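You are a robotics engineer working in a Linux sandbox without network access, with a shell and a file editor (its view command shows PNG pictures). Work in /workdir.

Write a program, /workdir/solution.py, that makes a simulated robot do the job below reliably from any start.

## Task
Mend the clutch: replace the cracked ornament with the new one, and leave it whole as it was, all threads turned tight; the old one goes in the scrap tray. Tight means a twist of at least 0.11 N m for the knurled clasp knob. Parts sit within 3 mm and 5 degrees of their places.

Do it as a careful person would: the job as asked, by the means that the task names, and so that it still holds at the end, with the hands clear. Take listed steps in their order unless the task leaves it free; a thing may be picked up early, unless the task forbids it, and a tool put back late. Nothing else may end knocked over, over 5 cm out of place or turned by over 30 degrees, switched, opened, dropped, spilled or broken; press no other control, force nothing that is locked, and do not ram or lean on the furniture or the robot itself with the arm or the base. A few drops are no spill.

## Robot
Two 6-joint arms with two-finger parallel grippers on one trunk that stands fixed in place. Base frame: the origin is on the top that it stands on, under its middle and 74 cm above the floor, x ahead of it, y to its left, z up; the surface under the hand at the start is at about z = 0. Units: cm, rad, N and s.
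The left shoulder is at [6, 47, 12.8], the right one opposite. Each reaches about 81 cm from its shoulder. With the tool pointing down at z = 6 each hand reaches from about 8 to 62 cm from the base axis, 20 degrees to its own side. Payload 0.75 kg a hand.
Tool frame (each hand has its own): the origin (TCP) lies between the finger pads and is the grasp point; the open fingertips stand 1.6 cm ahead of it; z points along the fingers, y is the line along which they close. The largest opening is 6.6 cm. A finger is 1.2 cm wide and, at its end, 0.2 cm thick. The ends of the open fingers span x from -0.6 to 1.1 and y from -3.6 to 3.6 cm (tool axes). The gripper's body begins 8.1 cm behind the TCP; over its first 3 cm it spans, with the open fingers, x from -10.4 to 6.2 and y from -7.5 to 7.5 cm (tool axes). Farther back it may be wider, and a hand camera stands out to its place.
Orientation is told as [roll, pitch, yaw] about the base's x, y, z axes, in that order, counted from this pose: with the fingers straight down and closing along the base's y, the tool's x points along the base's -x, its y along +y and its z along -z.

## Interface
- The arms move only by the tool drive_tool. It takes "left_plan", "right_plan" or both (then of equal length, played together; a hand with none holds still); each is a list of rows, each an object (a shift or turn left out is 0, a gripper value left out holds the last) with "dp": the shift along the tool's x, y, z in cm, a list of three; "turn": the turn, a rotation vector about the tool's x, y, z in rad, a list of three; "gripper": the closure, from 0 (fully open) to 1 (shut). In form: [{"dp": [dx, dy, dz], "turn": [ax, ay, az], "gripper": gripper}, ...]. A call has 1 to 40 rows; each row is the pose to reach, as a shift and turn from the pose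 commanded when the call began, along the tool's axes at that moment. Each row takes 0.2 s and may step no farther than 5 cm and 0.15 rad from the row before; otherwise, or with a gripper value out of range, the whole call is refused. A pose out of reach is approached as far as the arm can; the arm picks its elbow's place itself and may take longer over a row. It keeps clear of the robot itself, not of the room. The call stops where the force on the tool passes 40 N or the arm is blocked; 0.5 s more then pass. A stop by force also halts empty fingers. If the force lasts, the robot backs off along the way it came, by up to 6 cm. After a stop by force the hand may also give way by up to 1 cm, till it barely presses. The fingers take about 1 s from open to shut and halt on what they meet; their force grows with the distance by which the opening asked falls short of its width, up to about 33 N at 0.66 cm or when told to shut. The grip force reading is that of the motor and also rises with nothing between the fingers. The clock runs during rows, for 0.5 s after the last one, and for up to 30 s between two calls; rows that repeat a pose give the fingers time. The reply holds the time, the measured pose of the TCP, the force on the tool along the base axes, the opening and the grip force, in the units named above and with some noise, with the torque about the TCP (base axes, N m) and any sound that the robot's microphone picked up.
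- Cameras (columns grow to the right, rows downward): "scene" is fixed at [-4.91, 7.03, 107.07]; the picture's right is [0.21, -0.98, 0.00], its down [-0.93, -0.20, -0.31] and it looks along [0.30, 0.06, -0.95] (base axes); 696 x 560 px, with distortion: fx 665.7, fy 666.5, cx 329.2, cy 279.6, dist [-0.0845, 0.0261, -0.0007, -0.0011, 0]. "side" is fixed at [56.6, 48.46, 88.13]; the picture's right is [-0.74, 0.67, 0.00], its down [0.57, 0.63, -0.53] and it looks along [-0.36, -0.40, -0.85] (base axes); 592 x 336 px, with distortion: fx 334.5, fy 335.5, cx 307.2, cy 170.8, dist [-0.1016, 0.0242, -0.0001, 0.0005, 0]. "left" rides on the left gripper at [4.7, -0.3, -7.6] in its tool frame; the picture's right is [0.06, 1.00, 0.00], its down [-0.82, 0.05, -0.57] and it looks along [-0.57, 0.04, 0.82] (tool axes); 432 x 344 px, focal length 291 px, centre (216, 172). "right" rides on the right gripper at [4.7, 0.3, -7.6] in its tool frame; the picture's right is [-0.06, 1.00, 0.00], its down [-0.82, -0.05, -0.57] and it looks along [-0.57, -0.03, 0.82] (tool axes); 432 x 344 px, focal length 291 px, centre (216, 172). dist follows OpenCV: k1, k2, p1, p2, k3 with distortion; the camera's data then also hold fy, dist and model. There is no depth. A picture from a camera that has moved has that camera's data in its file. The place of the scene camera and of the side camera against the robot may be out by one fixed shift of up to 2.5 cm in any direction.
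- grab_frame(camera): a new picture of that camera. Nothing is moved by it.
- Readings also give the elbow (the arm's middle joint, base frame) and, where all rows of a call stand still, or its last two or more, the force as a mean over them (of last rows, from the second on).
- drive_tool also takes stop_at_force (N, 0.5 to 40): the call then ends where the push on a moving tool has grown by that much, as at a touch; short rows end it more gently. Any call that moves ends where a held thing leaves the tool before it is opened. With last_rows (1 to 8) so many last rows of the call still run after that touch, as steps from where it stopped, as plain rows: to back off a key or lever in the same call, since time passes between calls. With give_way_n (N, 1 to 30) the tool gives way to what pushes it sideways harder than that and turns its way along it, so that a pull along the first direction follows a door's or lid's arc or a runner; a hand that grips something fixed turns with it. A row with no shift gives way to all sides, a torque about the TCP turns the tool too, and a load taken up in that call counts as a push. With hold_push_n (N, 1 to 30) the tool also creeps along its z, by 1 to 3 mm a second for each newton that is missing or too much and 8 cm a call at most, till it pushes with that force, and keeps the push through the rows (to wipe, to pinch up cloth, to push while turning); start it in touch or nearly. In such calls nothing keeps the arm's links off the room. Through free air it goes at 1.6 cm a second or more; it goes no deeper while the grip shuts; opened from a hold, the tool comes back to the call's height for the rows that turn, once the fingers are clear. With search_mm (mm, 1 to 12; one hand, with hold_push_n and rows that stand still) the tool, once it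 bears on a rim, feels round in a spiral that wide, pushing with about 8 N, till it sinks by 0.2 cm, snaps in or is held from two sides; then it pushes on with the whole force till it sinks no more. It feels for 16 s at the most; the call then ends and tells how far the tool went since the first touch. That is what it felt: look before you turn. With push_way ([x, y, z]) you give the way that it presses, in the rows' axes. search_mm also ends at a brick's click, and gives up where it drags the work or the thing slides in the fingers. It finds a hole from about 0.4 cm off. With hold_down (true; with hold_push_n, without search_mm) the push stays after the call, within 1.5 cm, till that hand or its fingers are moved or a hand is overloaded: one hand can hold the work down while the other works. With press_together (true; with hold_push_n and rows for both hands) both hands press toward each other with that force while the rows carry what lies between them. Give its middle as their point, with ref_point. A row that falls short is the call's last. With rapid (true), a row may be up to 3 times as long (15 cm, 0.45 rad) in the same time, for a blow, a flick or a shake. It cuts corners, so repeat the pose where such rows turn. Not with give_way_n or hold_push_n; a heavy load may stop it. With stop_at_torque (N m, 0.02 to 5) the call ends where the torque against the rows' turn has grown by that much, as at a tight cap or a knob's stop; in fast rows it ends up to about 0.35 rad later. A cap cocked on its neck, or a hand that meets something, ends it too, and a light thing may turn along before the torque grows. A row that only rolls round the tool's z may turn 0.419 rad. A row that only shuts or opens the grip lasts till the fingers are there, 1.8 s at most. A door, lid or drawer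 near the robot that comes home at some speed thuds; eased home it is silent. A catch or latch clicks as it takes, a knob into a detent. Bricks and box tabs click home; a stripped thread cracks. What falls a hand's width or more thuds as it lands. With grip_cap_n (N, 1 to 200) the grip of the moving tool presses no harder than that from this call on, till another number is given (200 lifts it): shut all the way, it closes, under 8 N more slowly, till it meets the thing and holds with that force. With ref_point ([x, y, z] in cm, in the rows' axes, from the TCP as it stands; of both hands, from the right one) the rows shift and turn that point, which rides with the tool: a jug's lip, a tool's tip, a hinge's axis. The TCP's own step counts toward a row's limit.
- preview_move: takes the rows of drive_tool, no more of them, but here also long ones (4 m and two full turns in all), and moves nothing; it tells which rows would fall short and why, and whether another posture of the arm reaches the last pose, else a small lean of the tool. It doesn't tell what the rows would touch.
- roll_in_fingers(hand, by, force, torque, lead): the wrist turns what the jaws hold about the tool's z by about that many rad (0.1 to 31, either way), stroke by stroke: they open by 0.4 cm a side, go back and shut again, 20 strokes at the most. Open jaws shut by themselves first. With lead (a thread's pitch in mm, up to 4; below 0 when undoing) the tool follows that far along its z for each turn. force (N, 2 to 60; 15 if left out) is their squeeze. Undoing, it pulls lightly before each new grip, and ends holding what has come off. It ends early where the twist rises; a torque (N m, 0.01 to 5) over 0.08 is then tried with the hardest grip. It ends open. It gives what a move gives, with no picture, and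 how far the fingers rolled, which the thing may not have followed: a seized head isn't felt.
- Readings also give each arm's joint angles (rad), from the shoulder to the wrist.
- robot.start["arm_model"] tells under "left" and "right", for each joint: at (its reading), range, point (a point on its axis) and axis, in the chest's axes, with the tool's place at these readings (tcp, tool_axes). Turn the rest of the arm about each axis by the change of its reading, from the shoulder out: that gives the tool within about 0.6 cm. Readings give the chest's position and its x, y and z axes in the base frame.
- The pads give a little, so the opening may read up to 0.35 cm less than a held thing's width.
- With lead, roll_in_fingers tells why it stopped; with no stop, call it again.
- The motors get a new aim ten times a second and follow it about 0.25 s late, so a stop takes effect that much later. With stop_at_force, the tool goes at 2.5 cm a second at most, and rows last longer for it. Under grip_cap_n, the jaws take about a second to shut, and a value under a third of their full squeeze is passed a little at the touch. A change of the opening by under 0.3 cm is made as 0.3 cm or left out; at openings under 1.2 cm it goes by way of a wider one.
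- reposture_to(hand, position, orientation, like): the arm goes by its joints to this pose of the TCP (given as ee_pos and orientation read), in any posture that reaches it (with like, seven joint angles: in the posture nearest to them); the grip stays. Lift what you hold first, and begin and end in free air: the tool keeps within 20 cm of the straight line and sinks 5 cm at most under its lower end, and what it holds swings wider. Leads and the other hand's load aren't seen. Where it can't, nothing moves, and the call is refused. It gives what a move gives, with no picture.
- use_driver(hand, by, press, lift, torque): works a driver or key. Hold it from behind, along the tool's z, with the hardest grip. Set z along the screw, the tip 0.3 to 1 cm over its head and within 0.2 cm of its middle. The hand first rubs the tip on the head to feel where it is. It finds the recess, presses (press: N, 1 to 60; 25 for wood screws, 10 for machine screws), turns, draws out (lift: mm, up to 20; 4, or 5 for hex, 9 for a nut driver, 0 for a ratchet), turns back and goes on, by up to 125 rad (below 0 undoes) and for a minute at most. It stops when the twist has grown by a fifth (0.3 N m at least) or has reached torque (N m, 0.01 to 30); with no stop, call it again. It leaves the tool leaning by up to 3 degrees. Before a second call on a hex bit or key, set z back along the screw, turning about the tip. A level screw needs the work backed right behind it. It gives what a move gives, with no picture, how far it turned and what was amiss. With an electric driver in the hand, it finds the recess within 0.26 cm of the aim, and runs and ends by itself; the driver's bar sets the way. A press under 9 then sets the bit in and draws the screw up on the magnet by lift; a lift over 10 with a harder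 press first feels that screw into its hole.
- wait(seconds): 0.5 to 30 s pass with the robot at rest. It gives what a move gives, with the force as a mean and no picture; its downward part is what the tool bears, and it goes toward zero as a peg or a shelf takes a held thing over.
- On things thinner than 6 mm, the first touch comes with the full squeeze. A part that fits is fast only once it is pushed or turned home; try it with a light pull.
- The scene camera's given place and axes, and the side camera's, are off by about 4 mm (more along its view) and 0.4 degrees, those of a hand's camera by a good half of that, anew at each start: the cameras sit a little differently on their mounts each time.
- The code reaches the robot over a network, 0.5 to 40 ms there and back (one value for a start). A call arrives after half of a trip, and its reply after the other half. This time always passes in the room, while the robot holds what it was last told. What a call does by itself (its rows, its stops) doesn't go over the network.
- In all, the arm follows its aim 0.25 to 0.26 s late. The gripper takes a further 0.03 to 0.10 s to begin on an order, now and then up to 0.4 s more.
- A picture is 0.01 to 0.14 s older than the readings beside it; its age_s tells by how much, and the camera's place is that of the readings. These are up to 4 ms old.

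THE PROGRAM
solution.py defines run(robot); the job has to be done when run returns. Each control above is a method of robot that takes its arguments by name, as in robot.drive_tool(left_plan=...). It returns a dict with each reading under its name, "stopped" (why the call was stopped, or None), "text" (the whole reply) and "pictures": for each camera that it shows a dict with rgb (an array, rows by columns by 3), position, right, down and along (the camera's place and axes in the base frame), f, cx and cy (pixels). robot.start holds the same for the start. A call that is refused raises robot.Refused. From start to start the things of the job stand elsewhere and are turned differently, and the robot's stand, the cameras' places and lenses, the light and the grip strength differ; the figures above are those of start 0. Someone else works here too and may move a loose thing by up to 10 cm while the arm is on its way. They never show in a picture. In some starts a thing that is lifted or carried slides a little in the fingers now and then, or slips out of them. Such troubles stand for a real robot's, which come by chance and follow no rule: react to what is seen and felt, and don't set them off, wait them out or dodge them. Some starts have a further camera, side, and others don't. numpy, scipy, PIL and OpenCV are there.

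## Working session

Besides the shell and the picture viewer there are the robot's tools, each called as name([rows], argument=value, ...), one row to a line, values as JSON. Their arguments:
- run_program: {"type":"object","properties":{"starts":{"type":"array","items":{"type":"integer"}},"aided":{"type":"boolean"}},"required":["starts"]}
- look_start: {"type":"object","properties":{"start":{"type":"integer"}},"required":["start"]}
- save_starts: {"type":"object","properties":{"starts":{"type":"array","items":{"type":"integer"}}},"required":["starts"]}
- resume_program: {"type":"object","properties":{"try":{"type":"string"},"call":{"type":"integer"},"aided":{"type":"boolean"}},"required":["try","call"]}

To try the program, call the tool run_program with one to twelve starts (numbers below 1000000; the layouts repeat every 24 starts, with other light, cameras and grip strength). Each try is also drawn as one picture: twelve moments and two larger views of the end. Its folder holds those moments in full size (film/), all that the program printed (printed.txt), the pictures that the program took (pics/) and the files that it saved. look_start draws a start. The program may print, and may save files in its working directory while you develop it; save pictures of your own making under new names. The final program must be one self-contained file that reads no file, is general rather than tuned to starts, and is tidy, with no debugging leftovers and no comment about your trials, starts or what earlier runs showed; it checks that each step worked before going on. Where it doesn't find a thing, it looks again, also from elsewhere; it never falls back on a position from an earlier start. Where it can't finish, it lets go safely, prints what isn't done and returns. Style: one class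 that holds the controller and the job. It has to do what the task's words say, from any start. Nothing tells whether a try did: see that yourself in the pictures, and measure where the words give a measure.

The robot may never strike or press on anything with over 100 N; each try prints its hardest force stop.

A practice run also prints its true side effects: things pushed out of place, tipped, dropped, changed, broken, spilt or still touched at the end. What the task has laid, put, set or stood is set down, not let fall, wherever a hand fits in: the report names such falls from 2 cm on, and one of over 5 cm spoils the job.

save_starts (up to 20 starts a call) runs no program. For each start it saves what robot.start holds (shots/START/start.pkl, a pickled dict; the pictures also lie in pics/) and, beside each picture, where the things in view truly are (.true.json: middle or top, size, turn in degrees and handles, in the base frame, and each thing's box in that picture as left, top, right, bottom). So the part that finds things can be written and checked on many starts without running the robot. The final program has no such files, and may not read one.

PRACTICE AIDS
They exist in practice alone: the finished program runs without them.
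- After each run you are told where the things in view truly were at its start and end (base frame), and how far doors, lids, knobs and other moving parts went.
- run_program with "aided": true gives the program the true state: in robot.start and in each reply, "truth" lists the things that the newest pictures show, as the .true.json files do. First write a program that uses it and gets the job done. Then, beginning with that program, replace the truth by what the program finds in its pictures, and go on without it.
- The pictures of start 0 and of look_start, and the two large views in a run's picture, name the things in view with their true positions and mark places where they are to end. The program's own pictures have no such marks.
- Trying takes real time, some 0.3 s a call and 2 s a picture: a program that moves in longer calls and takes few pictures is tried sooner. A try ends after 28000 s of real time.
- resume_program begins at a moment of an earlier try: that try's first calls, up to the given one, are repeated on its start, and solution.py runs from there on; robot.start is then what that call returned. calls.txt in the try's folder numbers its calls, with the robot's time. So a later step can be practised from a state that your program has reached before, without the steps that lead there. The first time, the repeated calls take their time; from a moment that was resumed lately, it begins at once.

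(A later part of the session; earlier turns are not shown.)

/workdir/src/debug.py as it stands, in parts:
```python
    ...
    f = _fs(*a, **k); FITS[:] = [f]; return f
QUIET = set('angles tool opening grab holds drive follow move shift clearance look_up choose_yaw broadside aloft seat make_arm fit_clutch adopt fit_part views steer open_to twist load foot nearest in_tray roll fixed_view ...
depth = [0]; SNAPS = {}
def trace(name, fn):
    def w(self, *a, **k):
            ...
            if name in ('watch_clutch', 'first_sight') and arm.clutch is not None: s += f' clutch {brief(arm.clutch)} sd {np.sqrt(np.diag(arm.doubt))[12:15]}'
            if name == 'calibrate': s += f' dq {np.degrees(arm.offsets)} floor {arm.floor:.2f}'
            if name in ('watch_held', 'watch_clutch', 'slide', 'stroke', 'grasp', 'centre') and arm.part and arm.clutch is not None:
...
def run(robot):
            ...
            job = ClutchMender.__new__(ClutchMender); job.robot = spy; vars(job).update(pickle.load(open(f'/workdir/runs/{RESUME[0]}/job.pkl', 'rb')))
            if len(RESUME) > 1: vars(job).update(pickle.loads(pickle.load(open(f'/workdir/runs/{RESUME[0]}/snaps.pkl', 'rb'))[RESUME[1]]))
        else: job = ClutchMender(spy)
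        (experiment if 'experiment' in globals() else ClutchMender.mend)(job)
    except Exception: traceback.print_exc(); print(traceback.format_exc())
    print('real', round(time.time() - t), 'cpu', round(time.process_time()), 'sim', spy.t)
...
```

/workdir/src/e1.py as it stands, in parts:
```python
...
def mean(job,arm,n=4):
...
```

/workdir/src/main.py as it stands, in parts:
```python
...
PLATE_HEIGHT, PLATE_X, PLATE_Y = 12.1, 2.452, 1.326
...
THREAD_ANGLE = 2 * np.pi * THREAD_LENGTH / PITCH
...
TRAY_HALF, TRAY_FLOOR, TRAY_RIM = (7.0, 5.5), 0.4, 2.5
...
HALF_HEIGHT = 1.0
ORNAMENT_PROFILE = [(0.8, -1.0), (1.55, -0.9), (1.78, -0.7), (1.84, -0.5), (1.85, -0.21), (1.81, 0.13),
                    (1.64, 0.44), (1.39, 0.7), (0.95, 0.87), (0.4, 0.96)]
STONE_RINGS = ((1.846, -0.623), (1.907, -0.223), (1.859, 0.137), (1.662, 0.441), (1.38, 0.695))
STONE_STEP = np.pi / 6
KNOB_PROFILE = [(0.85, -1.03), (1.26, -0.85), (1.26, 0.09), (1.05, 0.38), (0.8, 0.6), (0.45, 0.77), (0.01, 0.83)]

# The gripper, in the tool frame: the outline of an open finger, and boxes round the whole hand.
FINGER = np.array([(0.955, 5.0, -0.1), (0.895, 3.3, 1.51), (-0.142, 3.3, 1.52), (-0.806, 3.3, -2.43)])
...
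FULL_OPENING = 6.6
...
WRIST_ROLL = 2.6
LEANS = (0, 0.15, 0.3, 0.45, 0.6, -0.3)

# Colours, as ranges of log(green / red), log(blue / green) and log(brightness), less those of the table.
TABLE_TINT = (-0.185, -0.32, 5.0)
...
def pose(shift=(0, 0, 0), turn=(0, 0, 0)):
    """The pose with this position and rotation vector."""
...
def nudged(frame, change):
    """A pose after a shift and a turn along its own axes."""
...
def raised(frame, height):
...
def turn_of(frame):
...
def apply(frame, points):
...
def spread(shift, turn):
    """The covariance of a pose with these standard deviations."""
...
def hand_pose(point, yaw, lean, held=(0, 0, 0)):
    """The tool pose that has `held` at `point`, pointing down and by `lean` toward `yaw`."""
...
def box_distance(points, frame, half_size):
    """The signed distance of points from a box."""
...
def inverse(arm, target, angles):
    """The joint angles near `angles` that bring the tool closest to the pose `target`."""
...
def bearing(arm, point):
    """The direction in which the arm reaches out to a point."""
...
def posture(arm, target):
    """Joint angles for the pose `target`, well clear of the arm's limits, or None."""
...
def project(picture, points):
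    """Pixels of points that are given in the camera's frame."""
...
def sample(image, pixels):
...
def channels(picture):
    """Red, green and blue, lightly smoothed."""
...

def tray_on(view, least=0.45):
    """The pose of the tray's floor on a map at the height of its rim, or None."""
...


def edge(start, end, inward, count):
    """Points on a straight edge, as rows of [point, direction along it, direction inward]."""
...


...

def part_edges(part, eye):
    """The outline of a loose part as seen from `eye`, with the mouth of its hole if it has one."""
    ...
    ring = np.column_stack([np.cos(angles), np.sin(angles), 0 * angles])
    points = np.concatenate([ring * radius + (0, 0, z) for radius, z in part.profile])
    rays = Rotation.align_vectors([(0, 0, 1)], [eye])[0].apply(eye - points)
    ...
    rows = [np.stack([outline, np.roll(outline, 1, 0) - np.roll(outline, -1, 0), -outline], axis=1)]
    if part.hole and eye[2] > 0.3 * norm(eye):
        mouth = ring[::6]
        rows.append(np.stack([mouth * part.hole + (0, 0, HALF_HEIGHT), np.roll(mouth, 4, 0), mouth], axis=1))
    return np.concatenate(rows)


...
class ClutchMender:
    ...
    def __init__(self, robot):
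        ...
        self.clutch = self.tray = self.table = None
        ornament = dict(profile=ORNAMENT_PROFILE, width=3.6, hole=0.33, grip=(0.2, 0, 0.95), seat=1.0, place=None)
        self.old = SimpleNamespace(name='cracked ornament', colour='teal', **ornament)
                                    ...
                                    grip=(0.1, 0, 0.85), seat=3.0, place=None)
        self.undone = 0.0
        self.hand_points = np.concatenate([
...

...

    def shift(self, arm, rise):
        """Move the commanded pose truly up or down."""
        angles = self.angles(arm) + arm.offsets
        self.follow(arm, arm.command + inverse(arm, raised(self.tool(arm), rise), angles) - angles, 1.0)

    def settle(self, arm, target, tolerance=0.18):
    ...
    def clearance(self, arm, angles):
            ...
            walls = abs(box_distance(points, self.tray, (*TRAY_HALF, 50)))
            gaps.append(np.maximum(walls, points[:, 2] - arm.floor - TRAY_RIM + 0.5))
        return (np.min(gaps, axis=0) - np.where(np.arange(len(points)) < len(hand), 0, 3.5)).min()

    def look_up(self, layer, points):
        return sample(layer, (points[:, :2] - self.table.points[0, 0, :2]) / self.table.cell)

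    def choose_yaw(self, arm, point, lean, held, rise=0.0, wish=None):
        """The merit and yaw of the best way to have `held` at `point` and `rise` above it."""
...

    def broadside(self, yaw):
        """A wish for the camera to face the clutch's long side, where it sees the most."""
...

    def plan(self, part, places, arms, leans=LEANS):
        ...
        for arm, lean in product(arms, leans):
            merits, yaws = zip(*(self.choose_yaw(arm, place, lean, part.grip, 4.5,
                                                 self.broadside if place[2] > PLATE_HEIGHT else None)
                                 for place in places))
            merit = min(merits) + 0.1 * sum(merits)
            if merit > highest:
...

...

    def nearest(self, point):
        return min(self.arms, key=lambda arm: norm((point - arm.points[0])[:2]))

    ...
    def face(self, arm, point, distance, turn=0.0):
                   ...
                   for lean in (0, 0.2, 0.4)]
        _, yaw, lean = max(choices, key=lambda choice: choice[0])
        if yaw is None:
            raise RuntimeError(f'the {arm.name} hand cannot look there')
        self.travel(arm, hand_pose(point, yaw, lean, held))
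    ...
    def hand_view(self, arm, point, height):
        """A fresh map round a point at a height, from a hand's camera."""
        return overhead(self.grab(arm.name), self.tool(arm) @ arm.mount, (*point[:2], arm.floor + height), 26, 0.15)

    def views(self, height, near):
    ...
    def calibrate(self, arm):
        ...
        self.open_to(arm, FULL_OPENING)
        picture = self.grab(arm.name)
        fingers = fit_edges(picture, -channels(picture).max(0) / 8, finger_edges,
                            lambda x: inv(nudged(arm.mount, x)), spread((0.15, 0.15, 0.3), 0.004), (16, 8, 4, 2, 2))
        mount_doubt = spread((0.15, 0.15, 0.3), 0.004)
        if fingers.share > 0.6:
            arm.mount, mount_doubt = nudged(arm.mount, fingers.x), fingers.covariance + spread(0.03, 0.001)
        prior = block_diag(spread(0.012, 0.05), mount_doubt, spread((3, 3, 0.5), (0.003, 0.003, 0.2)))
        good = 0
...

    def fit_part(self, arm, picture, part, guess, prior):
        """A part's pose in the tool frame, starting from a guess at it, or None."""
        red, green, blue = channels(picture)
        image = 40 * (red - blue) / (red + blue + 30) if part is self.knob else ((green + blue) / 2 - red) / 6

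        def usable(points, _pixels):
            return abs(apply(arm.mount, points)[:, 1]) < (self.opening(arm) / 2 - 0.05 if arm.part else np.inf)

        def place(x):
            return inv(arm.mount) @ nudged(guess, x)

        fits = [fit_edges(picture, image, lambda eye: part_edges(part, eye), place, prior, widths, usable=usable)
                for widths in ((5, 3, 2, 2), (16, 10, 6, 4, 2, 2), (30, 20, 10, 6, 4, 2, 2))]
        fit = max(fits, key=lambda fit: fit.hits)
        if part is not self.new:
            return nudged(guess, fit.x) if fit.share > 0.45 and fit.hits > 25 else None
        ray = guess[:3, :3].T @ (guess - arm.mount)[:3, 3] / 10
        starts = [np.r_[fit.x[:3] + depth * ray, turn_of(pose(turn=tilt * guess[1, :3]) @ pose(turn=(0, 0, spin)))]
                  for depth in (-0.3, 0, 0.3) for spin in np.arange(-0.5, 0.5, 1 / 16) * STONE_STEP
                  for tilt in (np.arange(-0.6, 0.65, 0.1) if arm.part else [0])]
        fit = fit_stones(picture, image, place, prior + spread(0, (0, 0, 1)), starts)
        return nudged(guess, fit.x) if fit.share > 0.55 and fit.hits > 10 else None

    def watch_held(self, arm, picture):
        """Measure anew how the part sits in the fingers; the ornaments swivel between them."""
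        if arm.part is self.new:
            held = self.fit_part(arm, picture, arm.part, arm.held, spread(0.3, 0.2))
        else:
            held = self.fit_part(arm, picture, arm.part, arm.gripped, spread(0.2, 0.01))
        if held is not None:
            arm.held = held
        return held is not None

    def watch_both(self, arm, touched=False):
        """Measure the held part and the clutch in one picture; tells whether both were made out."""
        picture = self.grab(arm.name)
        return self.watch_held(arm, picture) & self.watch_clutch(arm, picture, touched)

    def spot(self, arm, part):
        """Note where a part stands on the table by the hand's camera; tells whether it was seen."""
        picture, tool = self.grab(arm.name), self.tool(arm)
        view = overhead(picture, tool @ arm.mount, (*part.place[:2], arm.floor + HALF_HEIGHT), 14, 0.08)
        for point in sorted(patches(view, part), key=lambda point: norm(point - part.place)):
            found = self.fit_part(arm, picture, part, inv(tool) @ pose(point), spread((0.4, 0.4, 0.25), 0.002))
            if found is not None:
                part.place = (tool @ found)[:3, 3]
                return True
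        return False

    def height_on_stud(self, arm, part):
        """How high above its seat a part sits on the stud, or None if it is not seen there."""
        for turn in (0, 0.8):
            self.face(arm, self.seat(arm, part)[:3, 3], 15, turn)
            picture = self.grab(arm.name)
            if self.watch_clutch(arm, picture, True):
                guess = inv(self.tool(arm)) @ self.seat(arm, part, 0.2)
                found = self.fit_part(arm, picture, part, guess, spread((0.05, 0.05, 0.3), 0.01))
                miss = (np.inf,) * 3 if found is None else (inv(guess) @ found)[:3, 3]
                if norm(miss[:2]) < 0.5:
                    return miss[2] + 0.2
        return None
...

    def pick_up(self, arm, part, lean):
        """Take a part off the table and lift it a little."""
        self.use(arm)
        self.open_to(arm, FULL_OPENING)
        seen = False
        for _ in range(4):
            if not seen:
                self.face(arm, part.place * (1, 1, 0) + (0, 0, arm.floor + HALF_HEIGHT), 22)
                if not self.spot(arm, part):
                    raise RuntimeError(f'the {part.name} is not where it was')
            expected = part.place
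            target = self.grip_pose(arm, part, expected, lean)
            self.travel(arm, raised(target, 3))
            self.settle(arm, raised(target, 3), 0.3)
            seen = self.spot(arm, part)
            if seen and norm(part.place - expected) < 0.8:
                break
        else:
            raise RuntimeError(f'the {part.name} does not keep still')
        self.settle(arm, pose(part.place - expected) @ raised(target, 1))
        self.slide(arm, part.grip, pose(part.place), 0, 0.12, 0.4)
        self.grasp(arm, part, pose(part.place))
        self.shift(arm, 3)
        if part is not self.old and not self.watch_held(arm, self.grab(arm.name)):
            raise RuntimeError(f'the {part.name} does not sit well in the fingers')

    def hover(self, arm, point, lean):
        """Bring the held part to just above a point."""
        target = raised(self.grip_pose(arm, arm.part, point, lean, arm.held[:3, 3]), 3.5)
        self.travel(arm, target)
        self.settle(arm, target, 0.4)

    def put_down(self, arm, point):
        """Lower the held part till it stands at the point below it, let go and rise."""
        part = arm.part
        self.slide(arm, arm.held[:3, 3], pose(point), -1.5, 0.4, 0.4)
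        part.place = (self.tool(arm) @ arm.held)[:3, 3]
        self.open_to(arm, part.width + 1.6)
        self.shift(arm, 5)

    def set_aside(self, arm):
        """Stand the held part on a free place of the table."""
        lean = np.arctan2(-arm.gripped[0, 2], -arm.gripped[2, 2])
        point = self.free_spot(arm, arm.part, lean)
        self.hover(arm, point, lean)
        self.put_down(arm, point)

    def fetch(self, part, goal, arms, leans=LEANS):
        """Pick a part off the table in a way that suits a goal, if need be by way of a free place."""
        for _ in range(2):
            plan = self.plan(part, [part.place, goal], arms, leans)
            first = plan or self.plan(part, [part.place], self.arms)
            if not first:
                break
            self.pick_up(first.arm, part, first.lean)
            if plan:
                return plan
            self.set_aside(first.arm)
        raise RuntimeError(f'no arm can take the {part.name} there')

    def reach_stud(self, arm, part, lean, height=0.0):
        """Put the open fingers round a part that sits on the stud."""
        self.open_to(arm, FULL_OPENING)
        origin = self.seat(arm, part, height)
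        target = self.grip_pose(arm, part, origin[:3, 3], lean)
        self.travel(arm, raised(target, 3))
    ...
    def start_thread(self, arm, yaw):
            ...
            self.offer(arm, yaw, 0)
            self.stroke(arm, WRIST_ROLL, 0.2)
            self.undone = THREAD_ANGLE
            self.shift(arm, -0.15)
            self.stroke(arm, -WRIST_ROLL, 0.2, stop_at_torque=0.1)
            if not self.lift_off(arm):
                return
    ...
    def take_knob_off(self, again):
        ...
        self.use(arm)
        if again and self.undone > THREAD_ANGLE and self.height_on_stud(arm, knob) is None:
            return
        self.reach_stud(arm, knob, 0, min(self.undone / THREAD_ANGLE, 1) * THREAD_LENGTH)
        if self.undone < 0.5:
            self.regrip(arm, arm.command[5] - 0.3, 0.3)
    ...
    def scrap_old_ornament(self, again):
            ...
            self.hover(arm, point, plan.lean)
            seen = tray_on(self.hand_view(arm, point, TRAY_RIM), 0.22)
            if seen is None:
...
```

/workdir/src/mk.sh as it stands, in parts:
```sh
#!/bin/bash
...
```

```bash
cd /workdir && cp src/main.py src/main_v4.py && python3 - <<'E'
s=open('src/main.py').read()
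def rep(a,b):
    global s
    assert s.count(a)==1,(s.count(a),a)
    s=s.replace(a,b)
def between(a,b,new):
    global s
    assert s.count(a)==1 and s.count(b)>=1,(a,b)
    i=s.index(a); j=s.index(b,i); s=s[:i]+new+s[j:]
rep("""LEANS = (0, 0.15, 0.3, 0.45, 0.6, -0.3)
""","""LEANS = (0, 0.15, 0.3, 0.45, 0.6, -0.3)
LOWEST_LEANS = (-0.78, 0.95)
""")
rep("""STONE_STEP = np.pi / 6
""","""STONE_STEP = np.pi / 6
WAIST = (0, 0, -0.38)
""")
# tray
between("def tray_on(view","def edge(",'''def tray_on(view, last=None):
    """The pose of the tray's floor on a map at the height of its rim, or None.

    With its `last` pose a glimpse will do, and that pose stands unless the map speaks against it.
    """
    evidence = 1.0 * coloured(view, 'red') - coloured(view, 'wood')
    if last is not None:
        evidence += 0.2 * (box_distance(view.points, last, (*TRAY_HALF, 50)) < 0)
    score, frame = match(view, evidence, tray_pattern, 11, np.arange(0, np.pi, np.pi / 24))
    return raised(frame, TRAY_FLOOR - TRAY_RIM) if score > (0.45 if last is None else 0.3) else None


''')
rep("""        return overhead(self.grab(arm.name), self.tool(arm) @ arm.mount, (*point[:2], arm.floor + height), 26, 0.15)
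""","""        picture = self.grab(arm.name)
        if arm.part:
            fingertips = project(picture, apply(inv(arm.mount), FINGER[1] * (1, 0, 1)))
            picture = dict(picture, rgb=picture['rgb'].copy())
            picture['rgb'][int(fingertips[1]):] = 0
        return overhead(picture, self.tool(arm) @ arm.mount, (*point[:2], arm.floor + height), 26, 0.15)
""")
rep("tray_on(self.hand_view(arm, point, TRAY_RIM), 0.22)","tray_on(self.hand_view(arm, point, TRAY_RIM), self.tray)")
# outline
between("def part_edges(","    points = np.concatenate([ring * radius",'''def circle(count):
    angles = np.linspace(0, 2 * np.pi, count, endpoint=False)
    return np.column_stack([np.cos(angles), np.sin(angles), 0 * angles])


def part_edges(part, eye):
    """The outline of a loose part as seen from `eye`, with the mouth of its bore if it has one."""
    ring = circle(96)
''')
rep("""    if part.hole and eye[2] > 0.3 * norm(eye):
        mouth = ring[::6]
        rows.append(np.stack([mouth * part.hole + (0, 0, HALF_HEIGHT), np.roll(mouth, 4, 0), mouth], axis=1))
    return np.concatenate(rows)
""","""    if part.bore and abs(eye[2]) > 0.3 * norm(eye):
        mouth, end = circle(16), (0, 0, np.sign(eye[2]) * HALF_HEIGHT)
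        rows.append(np.stack([mouth * part.bore + end, np.roll(mouth, 4, 0), mouth], axis=1))
    return np.concatenate(rows)


def hole_contrast(picture, frame):
    \"\"\"How much darker than its rim the middle of the knob's underside looks, for this pose in the camera.\"\"\"
    middles = np.concatenate([circle(12) * radius for radius in (0, 0.12, 0.24)]) - (0, 0, HALF_HEIGHT)
    inner, outer = (sample(channels(picture)[0], project(picture, apply(frame, middles[:, None] + circle(12) * radius)))
                    for radius in (0.1, 0.5))
    return (np.percentile(outer, 20, axis=1) / (inner.mean(1) + 5)).max()
""")
s=s.replace("hole=0.33","bore=0.33").replace("hole=0,","bore=0,")
between("        ornament = dict(","        self.undone = 0.0",'''        ends = [pose((0, 0, HALF_HEIGHT)), pose((0, 0, 0.9), (np.pi, 0, 0))]
        sides = [pose((0, 0, 1.25), (0, 0, turn * np.pi / 4)) @ pose(turn=(0, 1.48, 0)) for turn in range(8)]
        ornament = dict(profile=ORNAMENT_PROFILE, width=3.6, bore=0.33, grip=(0.2, 0, 0.95), seat=1.0, rests=ends)
        self.old = SimpleNamespace(name='cracked ornament', colour='teal', place=None, **ornament)
        self.new = SimpleNamespace(name='new ornament', colour='turquoise', place=None, **ornament)
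        self.knob = SimpleNamespace(name='knob', colour='gold', place=None, profile=KNOB_PROFILE, width=2.45,
                                    bore=0, grip=(0.1, 0, 0.85), seat=3.0, rests=ends + sides)
''')
rep('''    def shift(self, arm, rise):
        """Move the commanded pose truly up or down."""
        angles = self.angles(arm) + arm.offsets
        self.follow(arm, arm.command + inverse(arm, raised(self.tool(arm), rise), angles) - angles, 1.0)
''','''    def shift(self, arm, rise, aside=(0, 0)):
        """Move the commanded pose truly up or down, and sideways."""
        angles = self.angles(arm) + arm.offsets
        self.follow(arm, arm.command + inverse(arm, pose((*aside, rise)) @ self.tool(arm), angles) - angles, 1.0)
''')
rep("""            gaps.append(np.maximum(walls, points[:, 2] - arm.floor - TRAY_RIM + 0.5))
""","""            gaps.append(np.maximum(walls, points[:, 2] - arm.floor - TRAY_RIM + 0.5))
        for part in (self.knob, self.old, self.new):
            if part.place is not None and part is not arm.part and norm(apply(inv(frame), part.place)[:2]) > 2.2:
                gaps.append(norm(points - part.place, axis=1) - part.width / 2 + 0.6)
""")
between("    def choose_yaw(","    def broadside(",'''    def ease(self, arm, frame, rise):
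        """How roomy and easy a tool pose is, and the way down to it from `rise` above."""
        high = posture(arm, raised(frame, rise))
        low = posture(arm, frame) if rise and high is not None else high
        gap = -np.inf if low is None else self.clearance(arm, low)
        return min(gap, 2.0) + 2 * min(high[2] - 0.75, 0) if gap > 0.2 else -np.inf

    def choose_yaw(self, arm, point, lean, held, rise=0.0, wish=lambda yaw: 0):
        """The merit and yaw of the best way to have `held` at `point` and `rise` above it."""
        ahead = bearing(arm, point)
        return max((self.ease(arm, hand_pose(point, yaw, lean, held), rise) - 0.15 * abs(yaw - ahead)
                    - abs(lean) + wish(yaw), yaw) for yaw in ahead + np.arange(-2.4, 2.5, 0.3))

''')
rep("""            merits, yaws = zip(*(self.choose_yaw(arm, place, lean, part.grip, 4.5,
                                                 self.broadside if place[2] > PLATE_HEIGHT else None)
                                 for place in places))
""","""            merits, yaws = zip(*(self.choose_yaw(arm, place, lean, part.grip, 4.5,
                                                 lambda yaw: self.broadside(yaw) * (place[2] > PLATE_HEIGHT))
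                                 for place in places))
""")
rep("""        _, yaw, lean = max(choices, key=lambda choice: choice[0])
        if yaw is None:
""","""        merit, yaw, lean = max(choices)
        if merit == -np.inf:
""")
rep("""    def nearest(self, point):
""",'''    def righting_grip(self, arm, part):
        """A tool pose for taking an overturned part, and the lean that then brings it nearest to standing."""
        heading, tilt = np.arctan2(part.rest[1, 2], part.rest[0, 2]), np.arccos(part.rest[2, 2])
        ways = [(heading, tilt), (heading + np.pi, -tilt)]
        if tilt > 2.3:
            ways = [(yaw, np.pi) for yaw in np.arange(0, 2 * np.pi, np.pi / 8)]
        choices = []
        for (yaw, turn), lean in product(ways, np.linspace(LOWEST_LEANS[0], 0.55, 8)):
            frame = hand_pose(apply(part.rest, WAIST), yaw, lean, (0.35, 0, 1.0))
            release = np.clip(lean + turn, *LOWEST_LEANS)
            merit = self.ease(arm, frame, 4.5) + 4 * min(abs(release - lean), abs(turn) - 0.2) - 0.5 * abs(lean)
            choices.append((merit, frame, release))
        merit, frame, release = max(choices, key=lambda choice: choice[0])
        if merit == -np.inf:
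            raise RuntimeError(f'the {arm.name} hand has no room to set the {part.name} upright')
        return frame, release

    def nearest(self, point):
''')
between("    def fit_part(","    def watch_both(",'''    def fit_part(self, arm, picture, part, guess, prior):
        """Fit a part's pose in the tool frame, from a guess at it; gives its frame, a score and if it is good."""
        red, green, blue = channels(picture)
        image = 40 * (red - blue) / (red + blue + 30) if part is self.knob else ((green + blue) / 2 - red) / 6

        def usable(points, _pixels):
            return abs(apply(arm.mount, points)[:, 1]) < (self.opening(arm) / 2 - 0.05 if arm.part else np.inf)

        def place(x):
            return inv(arm.mount) @ nudged(guess, x)

        fits = [fit_edges(picture, image, lambda eye: part_edges(part, eye), place, prior, widths, usable=usable)
                for widths in ((5, 3, 2, 2), (16, 10, 6, 4, 2, 2), (30, 20, 10, 6, 4, 2, 2))]
        fit = max(fits, key=lambda fit: fit.hits)
        found = SimpleNamespace(frame=nudged(guess, fit.x), score=fit.hits, good=fit.share > 0.45 and fit.hits > 25)
        eye = inv(place(fit.x))[:3, 3]
        if part is self.knob and eye[2] < -0.5 * norm(eye):
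            found.score += 30 if hole_contrast(picture, place(fit.x)) > 1.5 else -30
        if part is self.new:
            starts = [np.r_[fit.x[:3] + depth * eye / 10,
                            turn_of(pose(turn=tilt * guess[1, :3]) @ pose(turn=(0, 0, spin * STONE_STEP)))]
                      for depth in (-0.3, 0, 0.3) for spin in np.arange(-0.5, 0.5, 1 / 16)
                      for tilt in (np.arange(-0.6, 0.65, 0.1) if arm.part else [0])]
            fit = fit_stones(picture, image, place, prior + spread(0, (0, 0, 1)), starts)
            found.score += 2 * fit.hits
            if fit.share > 0.55 and fit.hits > 10:
                found.frame, found.good = nudged(guess, fit.x), True
            elif arm.part:
                found.good = False
        return found

    def watch_held(self, arm, picture):
        """Measure anew how the part sits in the fingers; the ornaments swivel between them."""
        if arm.part is self.new:
            found = self.fit_part(arm, picture, arm.part, arm.held, spread(0.3, 0.2))
        else:
            found = self.fit_part(arm, picture, arm.part, arm.gripped, spread(0.2, 0.01))
        if found.good:
            arm.held = found.frame
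        return found.good

''')
between("    def spot(","    def height_on_stud(",'''    def spot(self, arm, part):
        """Note where and how a part lies on the table by the hand's camera; tells whether it was seen."""
        picture, tool = self.grab(arm.name), self.tool(arm)
        view = overhead(picture, tool @ arm.mount, (*part.place[:2], arm.floor + HALF_HEIGHT), 14, 0.08)
        for point in sorted(patches(view, part), key=lambda point: norm(point - part.place)):
            fits = []
            for rest in part.rests:
                rock = 0.002 if rest is part.rests[0] else 0.06
                axes = np.kron(np.eye(2), rest[:3, :3])
                prior = axes.T @ spread((0.4, 0.4, 0.25), (rock, rock, 0.3)) @ axes
                guess = inv(tool) @ pose((*point[:2], arm.floor)) @ rest
                fits.append(self.fit_part(arm, picture, part, guess, prior))
            fits[0].score += 5
            found = max(fits, key=lambda fit: fit.score)
            if found.good:
                part.rest = tool @ found.frame
                part.place = part.rest[:3, 3]
                return True
        return False

''')
rep("""                miss = (np.inf,) * 3 if found is None else (inv(guess) @ found)[:3, 3]
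                if norm(miss[:2]) < 0.5:
""","""                miss = (inv(guess) @ found.frame)[:3, 3]
                if found.good and norm(miss[:2]) < 0.5:
""")
between("    def pick_up(","    def hover(",'''    def pick_up(self, arm, part, lean):
        """Take a part off the table and lift it a little; tells whether it stood the right way up.

        An overturned part is only turned toward standing and put down again.
        """
        self.use(arm)
        self.open_to(arm, FULL_OPENING)
        seen = False
        for _ in range(5):
            if not seen:
                self.face(arm, part.place * (1, 1, 0) + (0, 0, arm.floor + HALF_HEIGHT), 20)
                if not self.spot(arm, part):
                    raise RuntimeError(f'the {part.name} is not where it was')
            expected, standing = part.rest, part is self.old or part.rest[2, 2] > 0.9
            if standing:
                target = self.grip_pose(arm, part, part.place, lean)
            else:
                target, release = self.righting_grip(arm, part)
            self.travel(arm, raised(target, 3))
            self.settle(arm, raised(target, 3), 0.3)
            seen = self.spot(arm, part)
            moved = part.rest - expected
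            if seen and norm(moved[:3, 3]) < 0.8 and (part is self.old or norm(moved[:3, 2]) < 0.3):
                break
        else:
            raise RuntimeError(f'the {part.name} does not keep still')
        target = pose(moved[:3, 3]) @ target
        self.settle(arm, raised(target, 1))
        self.slide(arm, apply(inv(target), part.place), pose(part.place), 0, 0.12, 0.4)
        self.grasp(arm, part, pose(part.place) if standing else part.rest)
        self.shift(arm, 3)
        if not standing:
            self.set_aside(arm, release)
        elif part is not self.old and not self.watch_held(arm, self.grab(arm.name)):
            raise RuntimeError(f'the {part.name} does not sit well in the fingers')
        return standing

''')
between("    def put_down(","    def reach_stud(",'''    def put_down(self, arm, point):
        """Lower the held part till it rests at the point below it, let go and rise."""
        part = arm.part
        self.slide(arm, arm.held[:3, 3], pose(point), -1.5, 0.4, 0.4)
        frame = self.tool(arm) @ arm.held
        if frame[2, 2] < 0.5:
            self.shift(arm, 0, -1.5 * frame[:2, 2])  # on its rim: roll it on toward its foot
        part.place = frame[:3, 3]
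        self.open_to(arm, part.width + 1.6)
        self.shift(arm, 5)

    def set_aside(self, arm, lean=None):
        """Put the held part on a free place of the table, standing unless another lean is asked for."""
        if lean is None:
            lean = np.clip(np.arctan2(-arm.gripped[0, 2], -arm.gripped[2, 2]), *LOWEST_LEANS)
        point = self.free_spot(arm, arm.part, lean)
        self.hover(arm, point, lean)
        self.put_down(arm, point)

    def fetch(self, part, goal, arms, leans=LEANS):
        """Pick a part off the table in a way that suits a goal, if need be by way of a free place."""
        for _ in range(6):
            plan = self.plan(part, [part.place, goal], arms, leans)
            first = plan or self.plan(part, [part.place], self.arms)
            if not first:
                break
            if self.pick_up(first.arm, part, first.lean):
                if plan:
                    return plan
                self.set_aside(first.arm)
        raise RuntimeError(f'no arm can take the {part.name} there')

''')
rep("""            self.stroke(arm, WRIST_ROLL, 0.2)
            self.undone = THREAD_ANGLE
            self.shift(arm, -0.15)
            self.stroke(arm, -WRIST_ROLL, 0.2, stop_at_torque=0.1)
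""","""            self.undone = THREAD_ANGLE
            self.shift(arm, -0.15)
            self.stroke(arm, max(arm.command[5] - np.pi, -WRIST_ROLL), 0.15, stop_at_torque=0.1)
""")
rep("""self.height_on_stud(arm, knob) is None:
            return
""","""self.height_on_stud(arm, knob) is None:
            self.find(knob)
            return
""")
open('src/main.py','w').write(s)
d=open('src/debug.py').read()
d=d.replace("open_to twist load foot","open_to twist load ease foot")
d=d.replace("            if name == 'calibrate':","""            if name == 'spot' and out is True:
                tn = {'knob': 'knurled clasp knob', 'new ornament': 'ornament'}.get(a[1].name, a[1].name); s += f' rest {a[1].place} axis {a[1].rest[:3, 2]}' + (f' TRUE {T[tn]["centre"]} tilt {T[tn]["tilt"]}' if tn in T else '')
            if name == 'calibrate':""")
d=d.replace("""            if len(RESUME) > 1: vars(job).update(pickle.loads(pickle.load(open(f'/workdir/runs/{RESUME[0]}/snaps.pkl', 'rb'))[RESUME[1]]))
""","""            if len(RESUME) > 1: vars(job).update(pickle.loads(pickle.load(open(f'/workdir/runs/{RESUME[0]}/snaps.pkl', 'rb'))[RESUME[1]]))
            fresh = ClutchMender(SimpleNamespace(start=pickle.load(open(f'/workdir/runs/{RESUME[0]}/log.pkl', 'rb'))[0][2])); spy.log[0] = ('start', {}, fresh.reading)
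            for key in ('old', 'new', 'knob'): vars(getattr(job, key)).update({k: v for k, v in vars(getattr(fresh, key)).items() if k != 'place'})
""")
open('src/debug.py','w').write(d)
E
cat > src/e3.py <<'E'

RESUME = ('019_start2', 75)
def experiment(job):
    arm = job.arms[1]; knob = job.knob
    job.find(knob)
    for d, turn in ((20, 0), (20, 1), (20, -1), (20, 2), (20, -2), (13, -2), (13, -1), (13, 0), (13, 1), (13, 2)):
        job.face(arm, knob.place, d, turn); job.spot(arm, knob)
    job.fetch(knob, apply(job.clutch, (0, 0, knob.seat)), [arm], [0])
E
src/mk.sh e3.py
```

```text
built
```

resume_program(try="019_start2", call=75, aided=true)

```text
start 2: the program ran to its end; ended at 219 s after 64 calls; force stops 0; side effects: clasp knob is still touched; picture: runs/020_start2/film.png
truly, at the start (base frame, cm): ornament middle [40.6, -8.0, 1.0], turned 121.0 degrees; knurled clasp knob middle [29.0, 0.0, 15.1], turned -90.0 degrees; cracked ornament middle [29.0, 0.0, 13.1], turned -90.0 degrees; scrap tray top [28.4, 34.4, 0.4], turned -128.0 degrees; box clutch middle [29.0, 0.0, 8.0], turned -90.0 degrees; scrap tray middle [28.4, 34.4, 1.3], turned -128.0 degrees; leaflet middle [60.1, -3.4, 13.3], turned -75.0 degrees
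truly, at the end (base frame, cm): ornament middle [40.6, -8.0, 1.0], turned 121.0 degrees; knurled clasp knob middle [19.0, -6.5, 20.8], turned 20.0 degrees; cracked ornament middle [29.0, -0.1, 13.1], turned -90.0 degrees; scrap tray top [28.4, 34.4, 0.4], turned -128.0 degrees; box clutch middle [29.0, -0.1, 8.0], turned -90.0 degrees; scrap tray middle [28.4, 34.4, 1.3], turned -128.0 degrees; leaflet middle [60.1, -3.4, 13.3], turned -75.0 degrees
~~~~~~~~^^^^^^^^^^^^^
  File "solution.py", line 1437, in w
    out = fn(self, *a, **k); return out
  File "solution.py", line 771, in travel
    self.move(arm, angles)
    ~~~~~~~~~^^^^^^^^^^^^^
  File "solution.py", line 567, in move
    self.follow(arm, goal - arm.offsets + arm.lag, step)
    ~~~~~~~~~~~^^^^^^^^^^^^^^^^^^^^^^^^^^^^^^^^^^^^^^^^^
  File "solution.py", line 562, in follow
    if not self.drive(arm, rows + rows[-1:] * (len(rows) > 2)):
           ~~~~~~~~~~^^^^^^^^^^^^^^^^^^^^^^^^^^^^^^^^^^^^^^^^^
  File "solution.py", line 547, in drive
    raise RuntimeError(f'the {arm.name} arm fell short')
RuntimeError: the right arm fell short
Traceback (most recent call last):
  File "solution.py", line 1470, in run
    (experiment if 'experiment' in globals() else ClutchMender.mend)(job)
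    ~~~~~~~~~~~~~~~~~~~~~~~~~~~~~~~~~~~~~~~~~~~~~~~~~~~~~~~~~~~~~~~~^^^^^
  File "solution.py", line 1482, in experiment
    job.fetch(knob, apply(job.clutch, (0, 0, knob.seat)), [arm], [0])
    ~~~~~~~~~^^^^^^^^^^^^^^^^^^^^^^^^^^^^^^^^^^^^^^^^^^^^^^^^^^^^^^^^
  File "solution.py", line 1437, in w
    out = fn(self, *a, **k); return out
  File "solution.py", line 1099, in fetch
    if self.pick_up(first.arm, part, first.lean):
       ~~~~~~~~~~~~^^^^^^^^^^^^^^^^^^^^^^^^^^^^^
  File "solution.py", line 1437, in w
    out = fn(self, *a, **k); return out
  File "solution.py", line 1062, in pick_up
    self.set_aside(arm, release)
    ~~~~~~~~~~~~~~^^^^^^^^^^^^^^
  File "solution.py", line 1437, in w
    out = fn(self, *a, **k); return out
  File "solution.py", line 1089, in set_aside
    self.hover(arm, point, lean)
    ~~~~~~~~~~^^^^^^^^^^^^^^^^^^
  File "solution.py", line 1437, in w
    out = fn(self, *a, **k); return out
  File "solution.py", line 1070, in hover
    self.travel(arm, target)
    ~~~~~~~~~~~^^^^^^^^^^^^^
  File "solution.py", line 1437, in w
    out = fn(self, *a, **k); return out
  File "solution.py", line 771, in travel
    self.move(arm, angles)
    ~~~~~~~~~^^^^^^^^^^^^^
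  File "solution.py", line 567, in move
    self.follow(arm, goal - arm.offsets + arm.lag, step)
    ~~~~~~~~~~~^^^^^^^^^^^^^^^^^^^^^^^^^^^^^^^^^^^^^^^^^
  File "solution.py", line 562, in follow
    if not self.drive(arm, rows + rows[-1:] * (len(rows) > 2)):
           ~~~~~~~~~~^^^^^^^^^^^^^^^^^^^^^^^^^^^^^^^^^^^^^^^^^
  File "solution.py", line 547, in drive
    raise RuntimeError(f'the {arm.name} arm fell short')
RuntimeError: the right arm fell short

real 72 cpu 8 sim 219.3
```

```bash
cd /workdir; ls; ls runs | tail -20; cat runs/020_start2/trace.txt | tail -80
```

```text
__pycache__
dev
pics
runs
shots
solution.py
src
start0
017_start2
017_start3
017_start4
017_start5
017_start6
018_start0
018_start2
019_start11
019_start12
019_start13
019_start14
019_start15
019_start17
019_start2
019_start22
019_start6
019_start7
019_start8
019_start9
020_start2
  [23-23 t163] travel(right,T[ 19.18 -13.76   4.7 ]z[ 0. -0.]) -> None
[23-23 t163] face(right,[ 20.61 -15.14   1.04],13,-2) -> None
[24-24 t163] spot(right,knob) -> True hits 61 share 0.76 rest [ 20.56 -15.05   1.17] axis [0.9  0.43 0.06] TRUE [19.6, -14.7, 1.2] tilt 83
  [25-25 t166] travel(right,T[ 18.59 -15.32   4.83]z[0. 0.]) -> None
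[25-25 t166] face(right,[ 20.56 -15.05   1.17],13,-1) -> None
[26-26 t166] spot(right,knob) -> True hits 65 share 0.81 rest [ 20.44 -14.92   1.51] axis [0.86 0.49 0.13] TRUE [19.6, -14.7, 1.2] tilt 83
  [27-27 t169] travel(right,T[ 19.44 -16.63   5.17]z[0. 0.]) -> None
[27-27 t169] face(right,[ 20.44 -14.92   1.51],13,0) -> None
[28-28 t169] spot(right,knob) -> True hits 61 share 0.76 rest [ 20.46 -14.88   1.47] axis [0.88 0.46 0.1 ] TRUE [19.6, -14.7, 1.2] tilt 83
  [29-29 t172] travel(right,T[ 21.17 -16.73   5.13]z[-0.  0.]) -> None
[29-29 t172] face(right,[ 20.46 -14.88   1.47],13,1) -> None
[30-30 t172] spot(right,knob) -> True hits 69 share 0.86 rest [ 20.38 -14.91   1.28] axis [0.87 0.45 0.19] TRUE [19.6, -14.7, 1.2] tilt 83
  [31-33 t179] travel(right,T[ 22.37 -14.91   4.94]z[-0. -0.]) -> None
[31-33 t179] face(right,[ 20.38 -14.91   1.28],13,2) -> None
[34-34 t179] spot(right,knob) -> True hits 75 share 0.94 rest [ 20.4  -14.98   1.29] axis [0.87 0.49 0.05] TRUE [19.6, -14.7, 1.2] tilt 83
  [35-34 t179] plan(knob,[[ 20.4  -14.98   1.29],[29.99 -0.65 15.44]],[right],[0]) -> {arm=right lean=0 yaws=[1.45,-0.11]}
      [35-34 t179] park(left) -> None
    [35-34 t179] use(right) -> None
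      [36-38 t188] travel(right,T[ 17.73 -19.87  10.9 ]z[0. 0.]) -> None
    [36-38 t188] face(right,[ 20.4  -14.98   1.2 ],20) -> None
    [39-39 t188] spot(right,knob) -> True hits 70 share 0.88 rest [ 20.53 -14.78   1.17] axis [0.86 0.47 0.17] TRUE [19.6, -14.7, 1.2] tilt 83
    [40-39 t188] righting_grip(right,knob) -> [T[ 20.05 -15.04   2.15]z[-8.5 -4.7],-0.78]
    [40-43 t197] travel(right,T[ 20.05 -15.04   5.15]z[-8.5 -4.7]) -> None
    [44-46 t200] settle(right,T[ 20.05 -15.04   5.15]z[-8.5 -4.7],0.30) -> None miss [0.05 0.13 0.07] [ 0.04 -0.03 -0.04]
    [47-47 t200] spot(right,knob) -> True hits 71 share 0.89 rest [ 20.41 -14.94   1.34] axis [0.87 0.48 0.07] TRUE [19.6, -14.7, 1.2] tilt 83
    [48-53 t205] settle(right,T[ 19.93 -15.2    3.32]z[-8.5 -4.7]) -> None miss [ 0.09 -0.11 -0.07] [ 0.1  -0.15  0.56]
    [54-60 t210] slide(right,[0.71 0.   0.87],T[ 20.41 -14.94   1.34]z[0. 0.],0,0.12,0.40) -> True
    [61-61 t211] grasp(right,knob,T[ 20.41 -14.94   1.34]z[50.1 27.6]) -> None TRUE [19.5, -14.6, 1.2] tilt 84 undone 42.0 tw -0.01 open 2.31 F [1.1, 1.5, 4.1] M [-0.07, 0.0, 0.0]
      [63-62 t213] free_spot(right,knob,-0.78) -> [19.42 -6.27  1.2 ]
          [63-62 t213] plan(knob,[[19.42 -6.27  1.2 ]],[right],[-0.78]) -> {arm=right lean=-0.78 yaws=[2.15]}
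        [63-62 t213] grip_pose(right,knob,[19.42 -6.27  1.2 ],-0.78,[0.69 0.09 0.86]) -> T[18.9  -5.31  1.33]z[ 22.1 -33.7]
      !! 64 drive_tool None [('right hand out of reach, approached as far as the arm can', 'row 19 (row 19: joint 5 at its end (1 is at the shoulder); short by 0.7 cm and 0.087 rad)')]
        [63-64 t219] travel(right,T[18.9  -5.31  4.83]z[ 22.1 -33.7]) -> RAISED
      [63-64 t219] hover(right,[19.42 -6.27  1.2 ],-0.78) -> RAISED
    [63-64 t219] set_aside(right,-0.78) -> RAISED
  [35-64 t219] pick_up(right,knob,0) -> RAISED
[35-64 t219] fetch(knob,[29.99 -0.65 15.44],[right],[0]) -> RAISED
Traceback (most recent call last):
  File "solution.py", line 1470, in run
    (experiment if 'experiment' in globals() else ClutchMender.mend)(job)
    ~~~~~~~~~~~~~~~~~~~~~~~~~~~~~~~~~~~~~~~~~~~~~~~~~~~~~~~~~~~~~~~~^^^^^
  File "solution.py", line 1482, in experiment
    job.fetch(knob, apply(job.clutch, (0, 0, knob.seat)), [arm], [0])
    ~~~~~~~~~^^^^^^^^^^^^^^^^^^^^^^^^^^^^^^^^^^^^^^^^^^^^^^^^^^^^^^^^
  File "solution.py", line 1437, in w
    out = fn(self, *a, **k); return out
  File "solution.py", line 1099, in fetch
    if self.pick_up(first.arm, part, first.lean):
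       ~~~~~~~~~~~~^^^^^^^^^^^^^^^^^^^^^^^^^^^^^
  File "solution.py", line 1437, in w
    out = fn(self, *a, **k); return out
  File "solution.py", line 1062, in pick_up
    self.set_aside(arm, release)
    ~~~~~~~~~~~~~~^^^^^^^^^^^^^^
  File "solution.py", line 1437, in w
    out = fn(self, *a, **k); return out
  File "solution.py", line 1089, in set_aside
    self.hover(arm, point, lean)
    ~~~~~~~~~~^^^^^^^^^^^^^^^^^^
  File "solution.py", line 1437, in w
    out = fn(self, *a, **k); return out
  File "solution.py", line 1070, in hover
    self.travel(arm, target)
    ~~~~~~~~~~~^^^^^^^^^^^^^
  File "solution.py", line 1437, in w
    out = fn(self, *a, **k); return out
  File "solution.py", line 771, in travel
    self.move(arm, angles)
    ~~~~~~~~~^^^^^^^^^^^^^
  File "solution.py", line 567, in move
    self.follow(arm, goal - arm.offsets + arm.lag, step)
    ~~~~~~~~~~~^^^^^^^^^^^^^^^^^^^^^^^^^^^^^^^^^^^^^^^^^
  File "solution.py", line 562, in follow
    if not self.drive(arm, rows + rows[-1:] * (len(rows) > 2)):
           ~~~~~~~~~~^^^^^^^^^^^^^^^^^^^^^^^^^^^^^^^^^^^^^^^^^
  File "solution.py", line 547, in drive
    raise RuntimeError(f'the {arm.name} arm fell short')
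RuntimeError: the right arm fell short

real 72 cpu 8 sim 219.3
```

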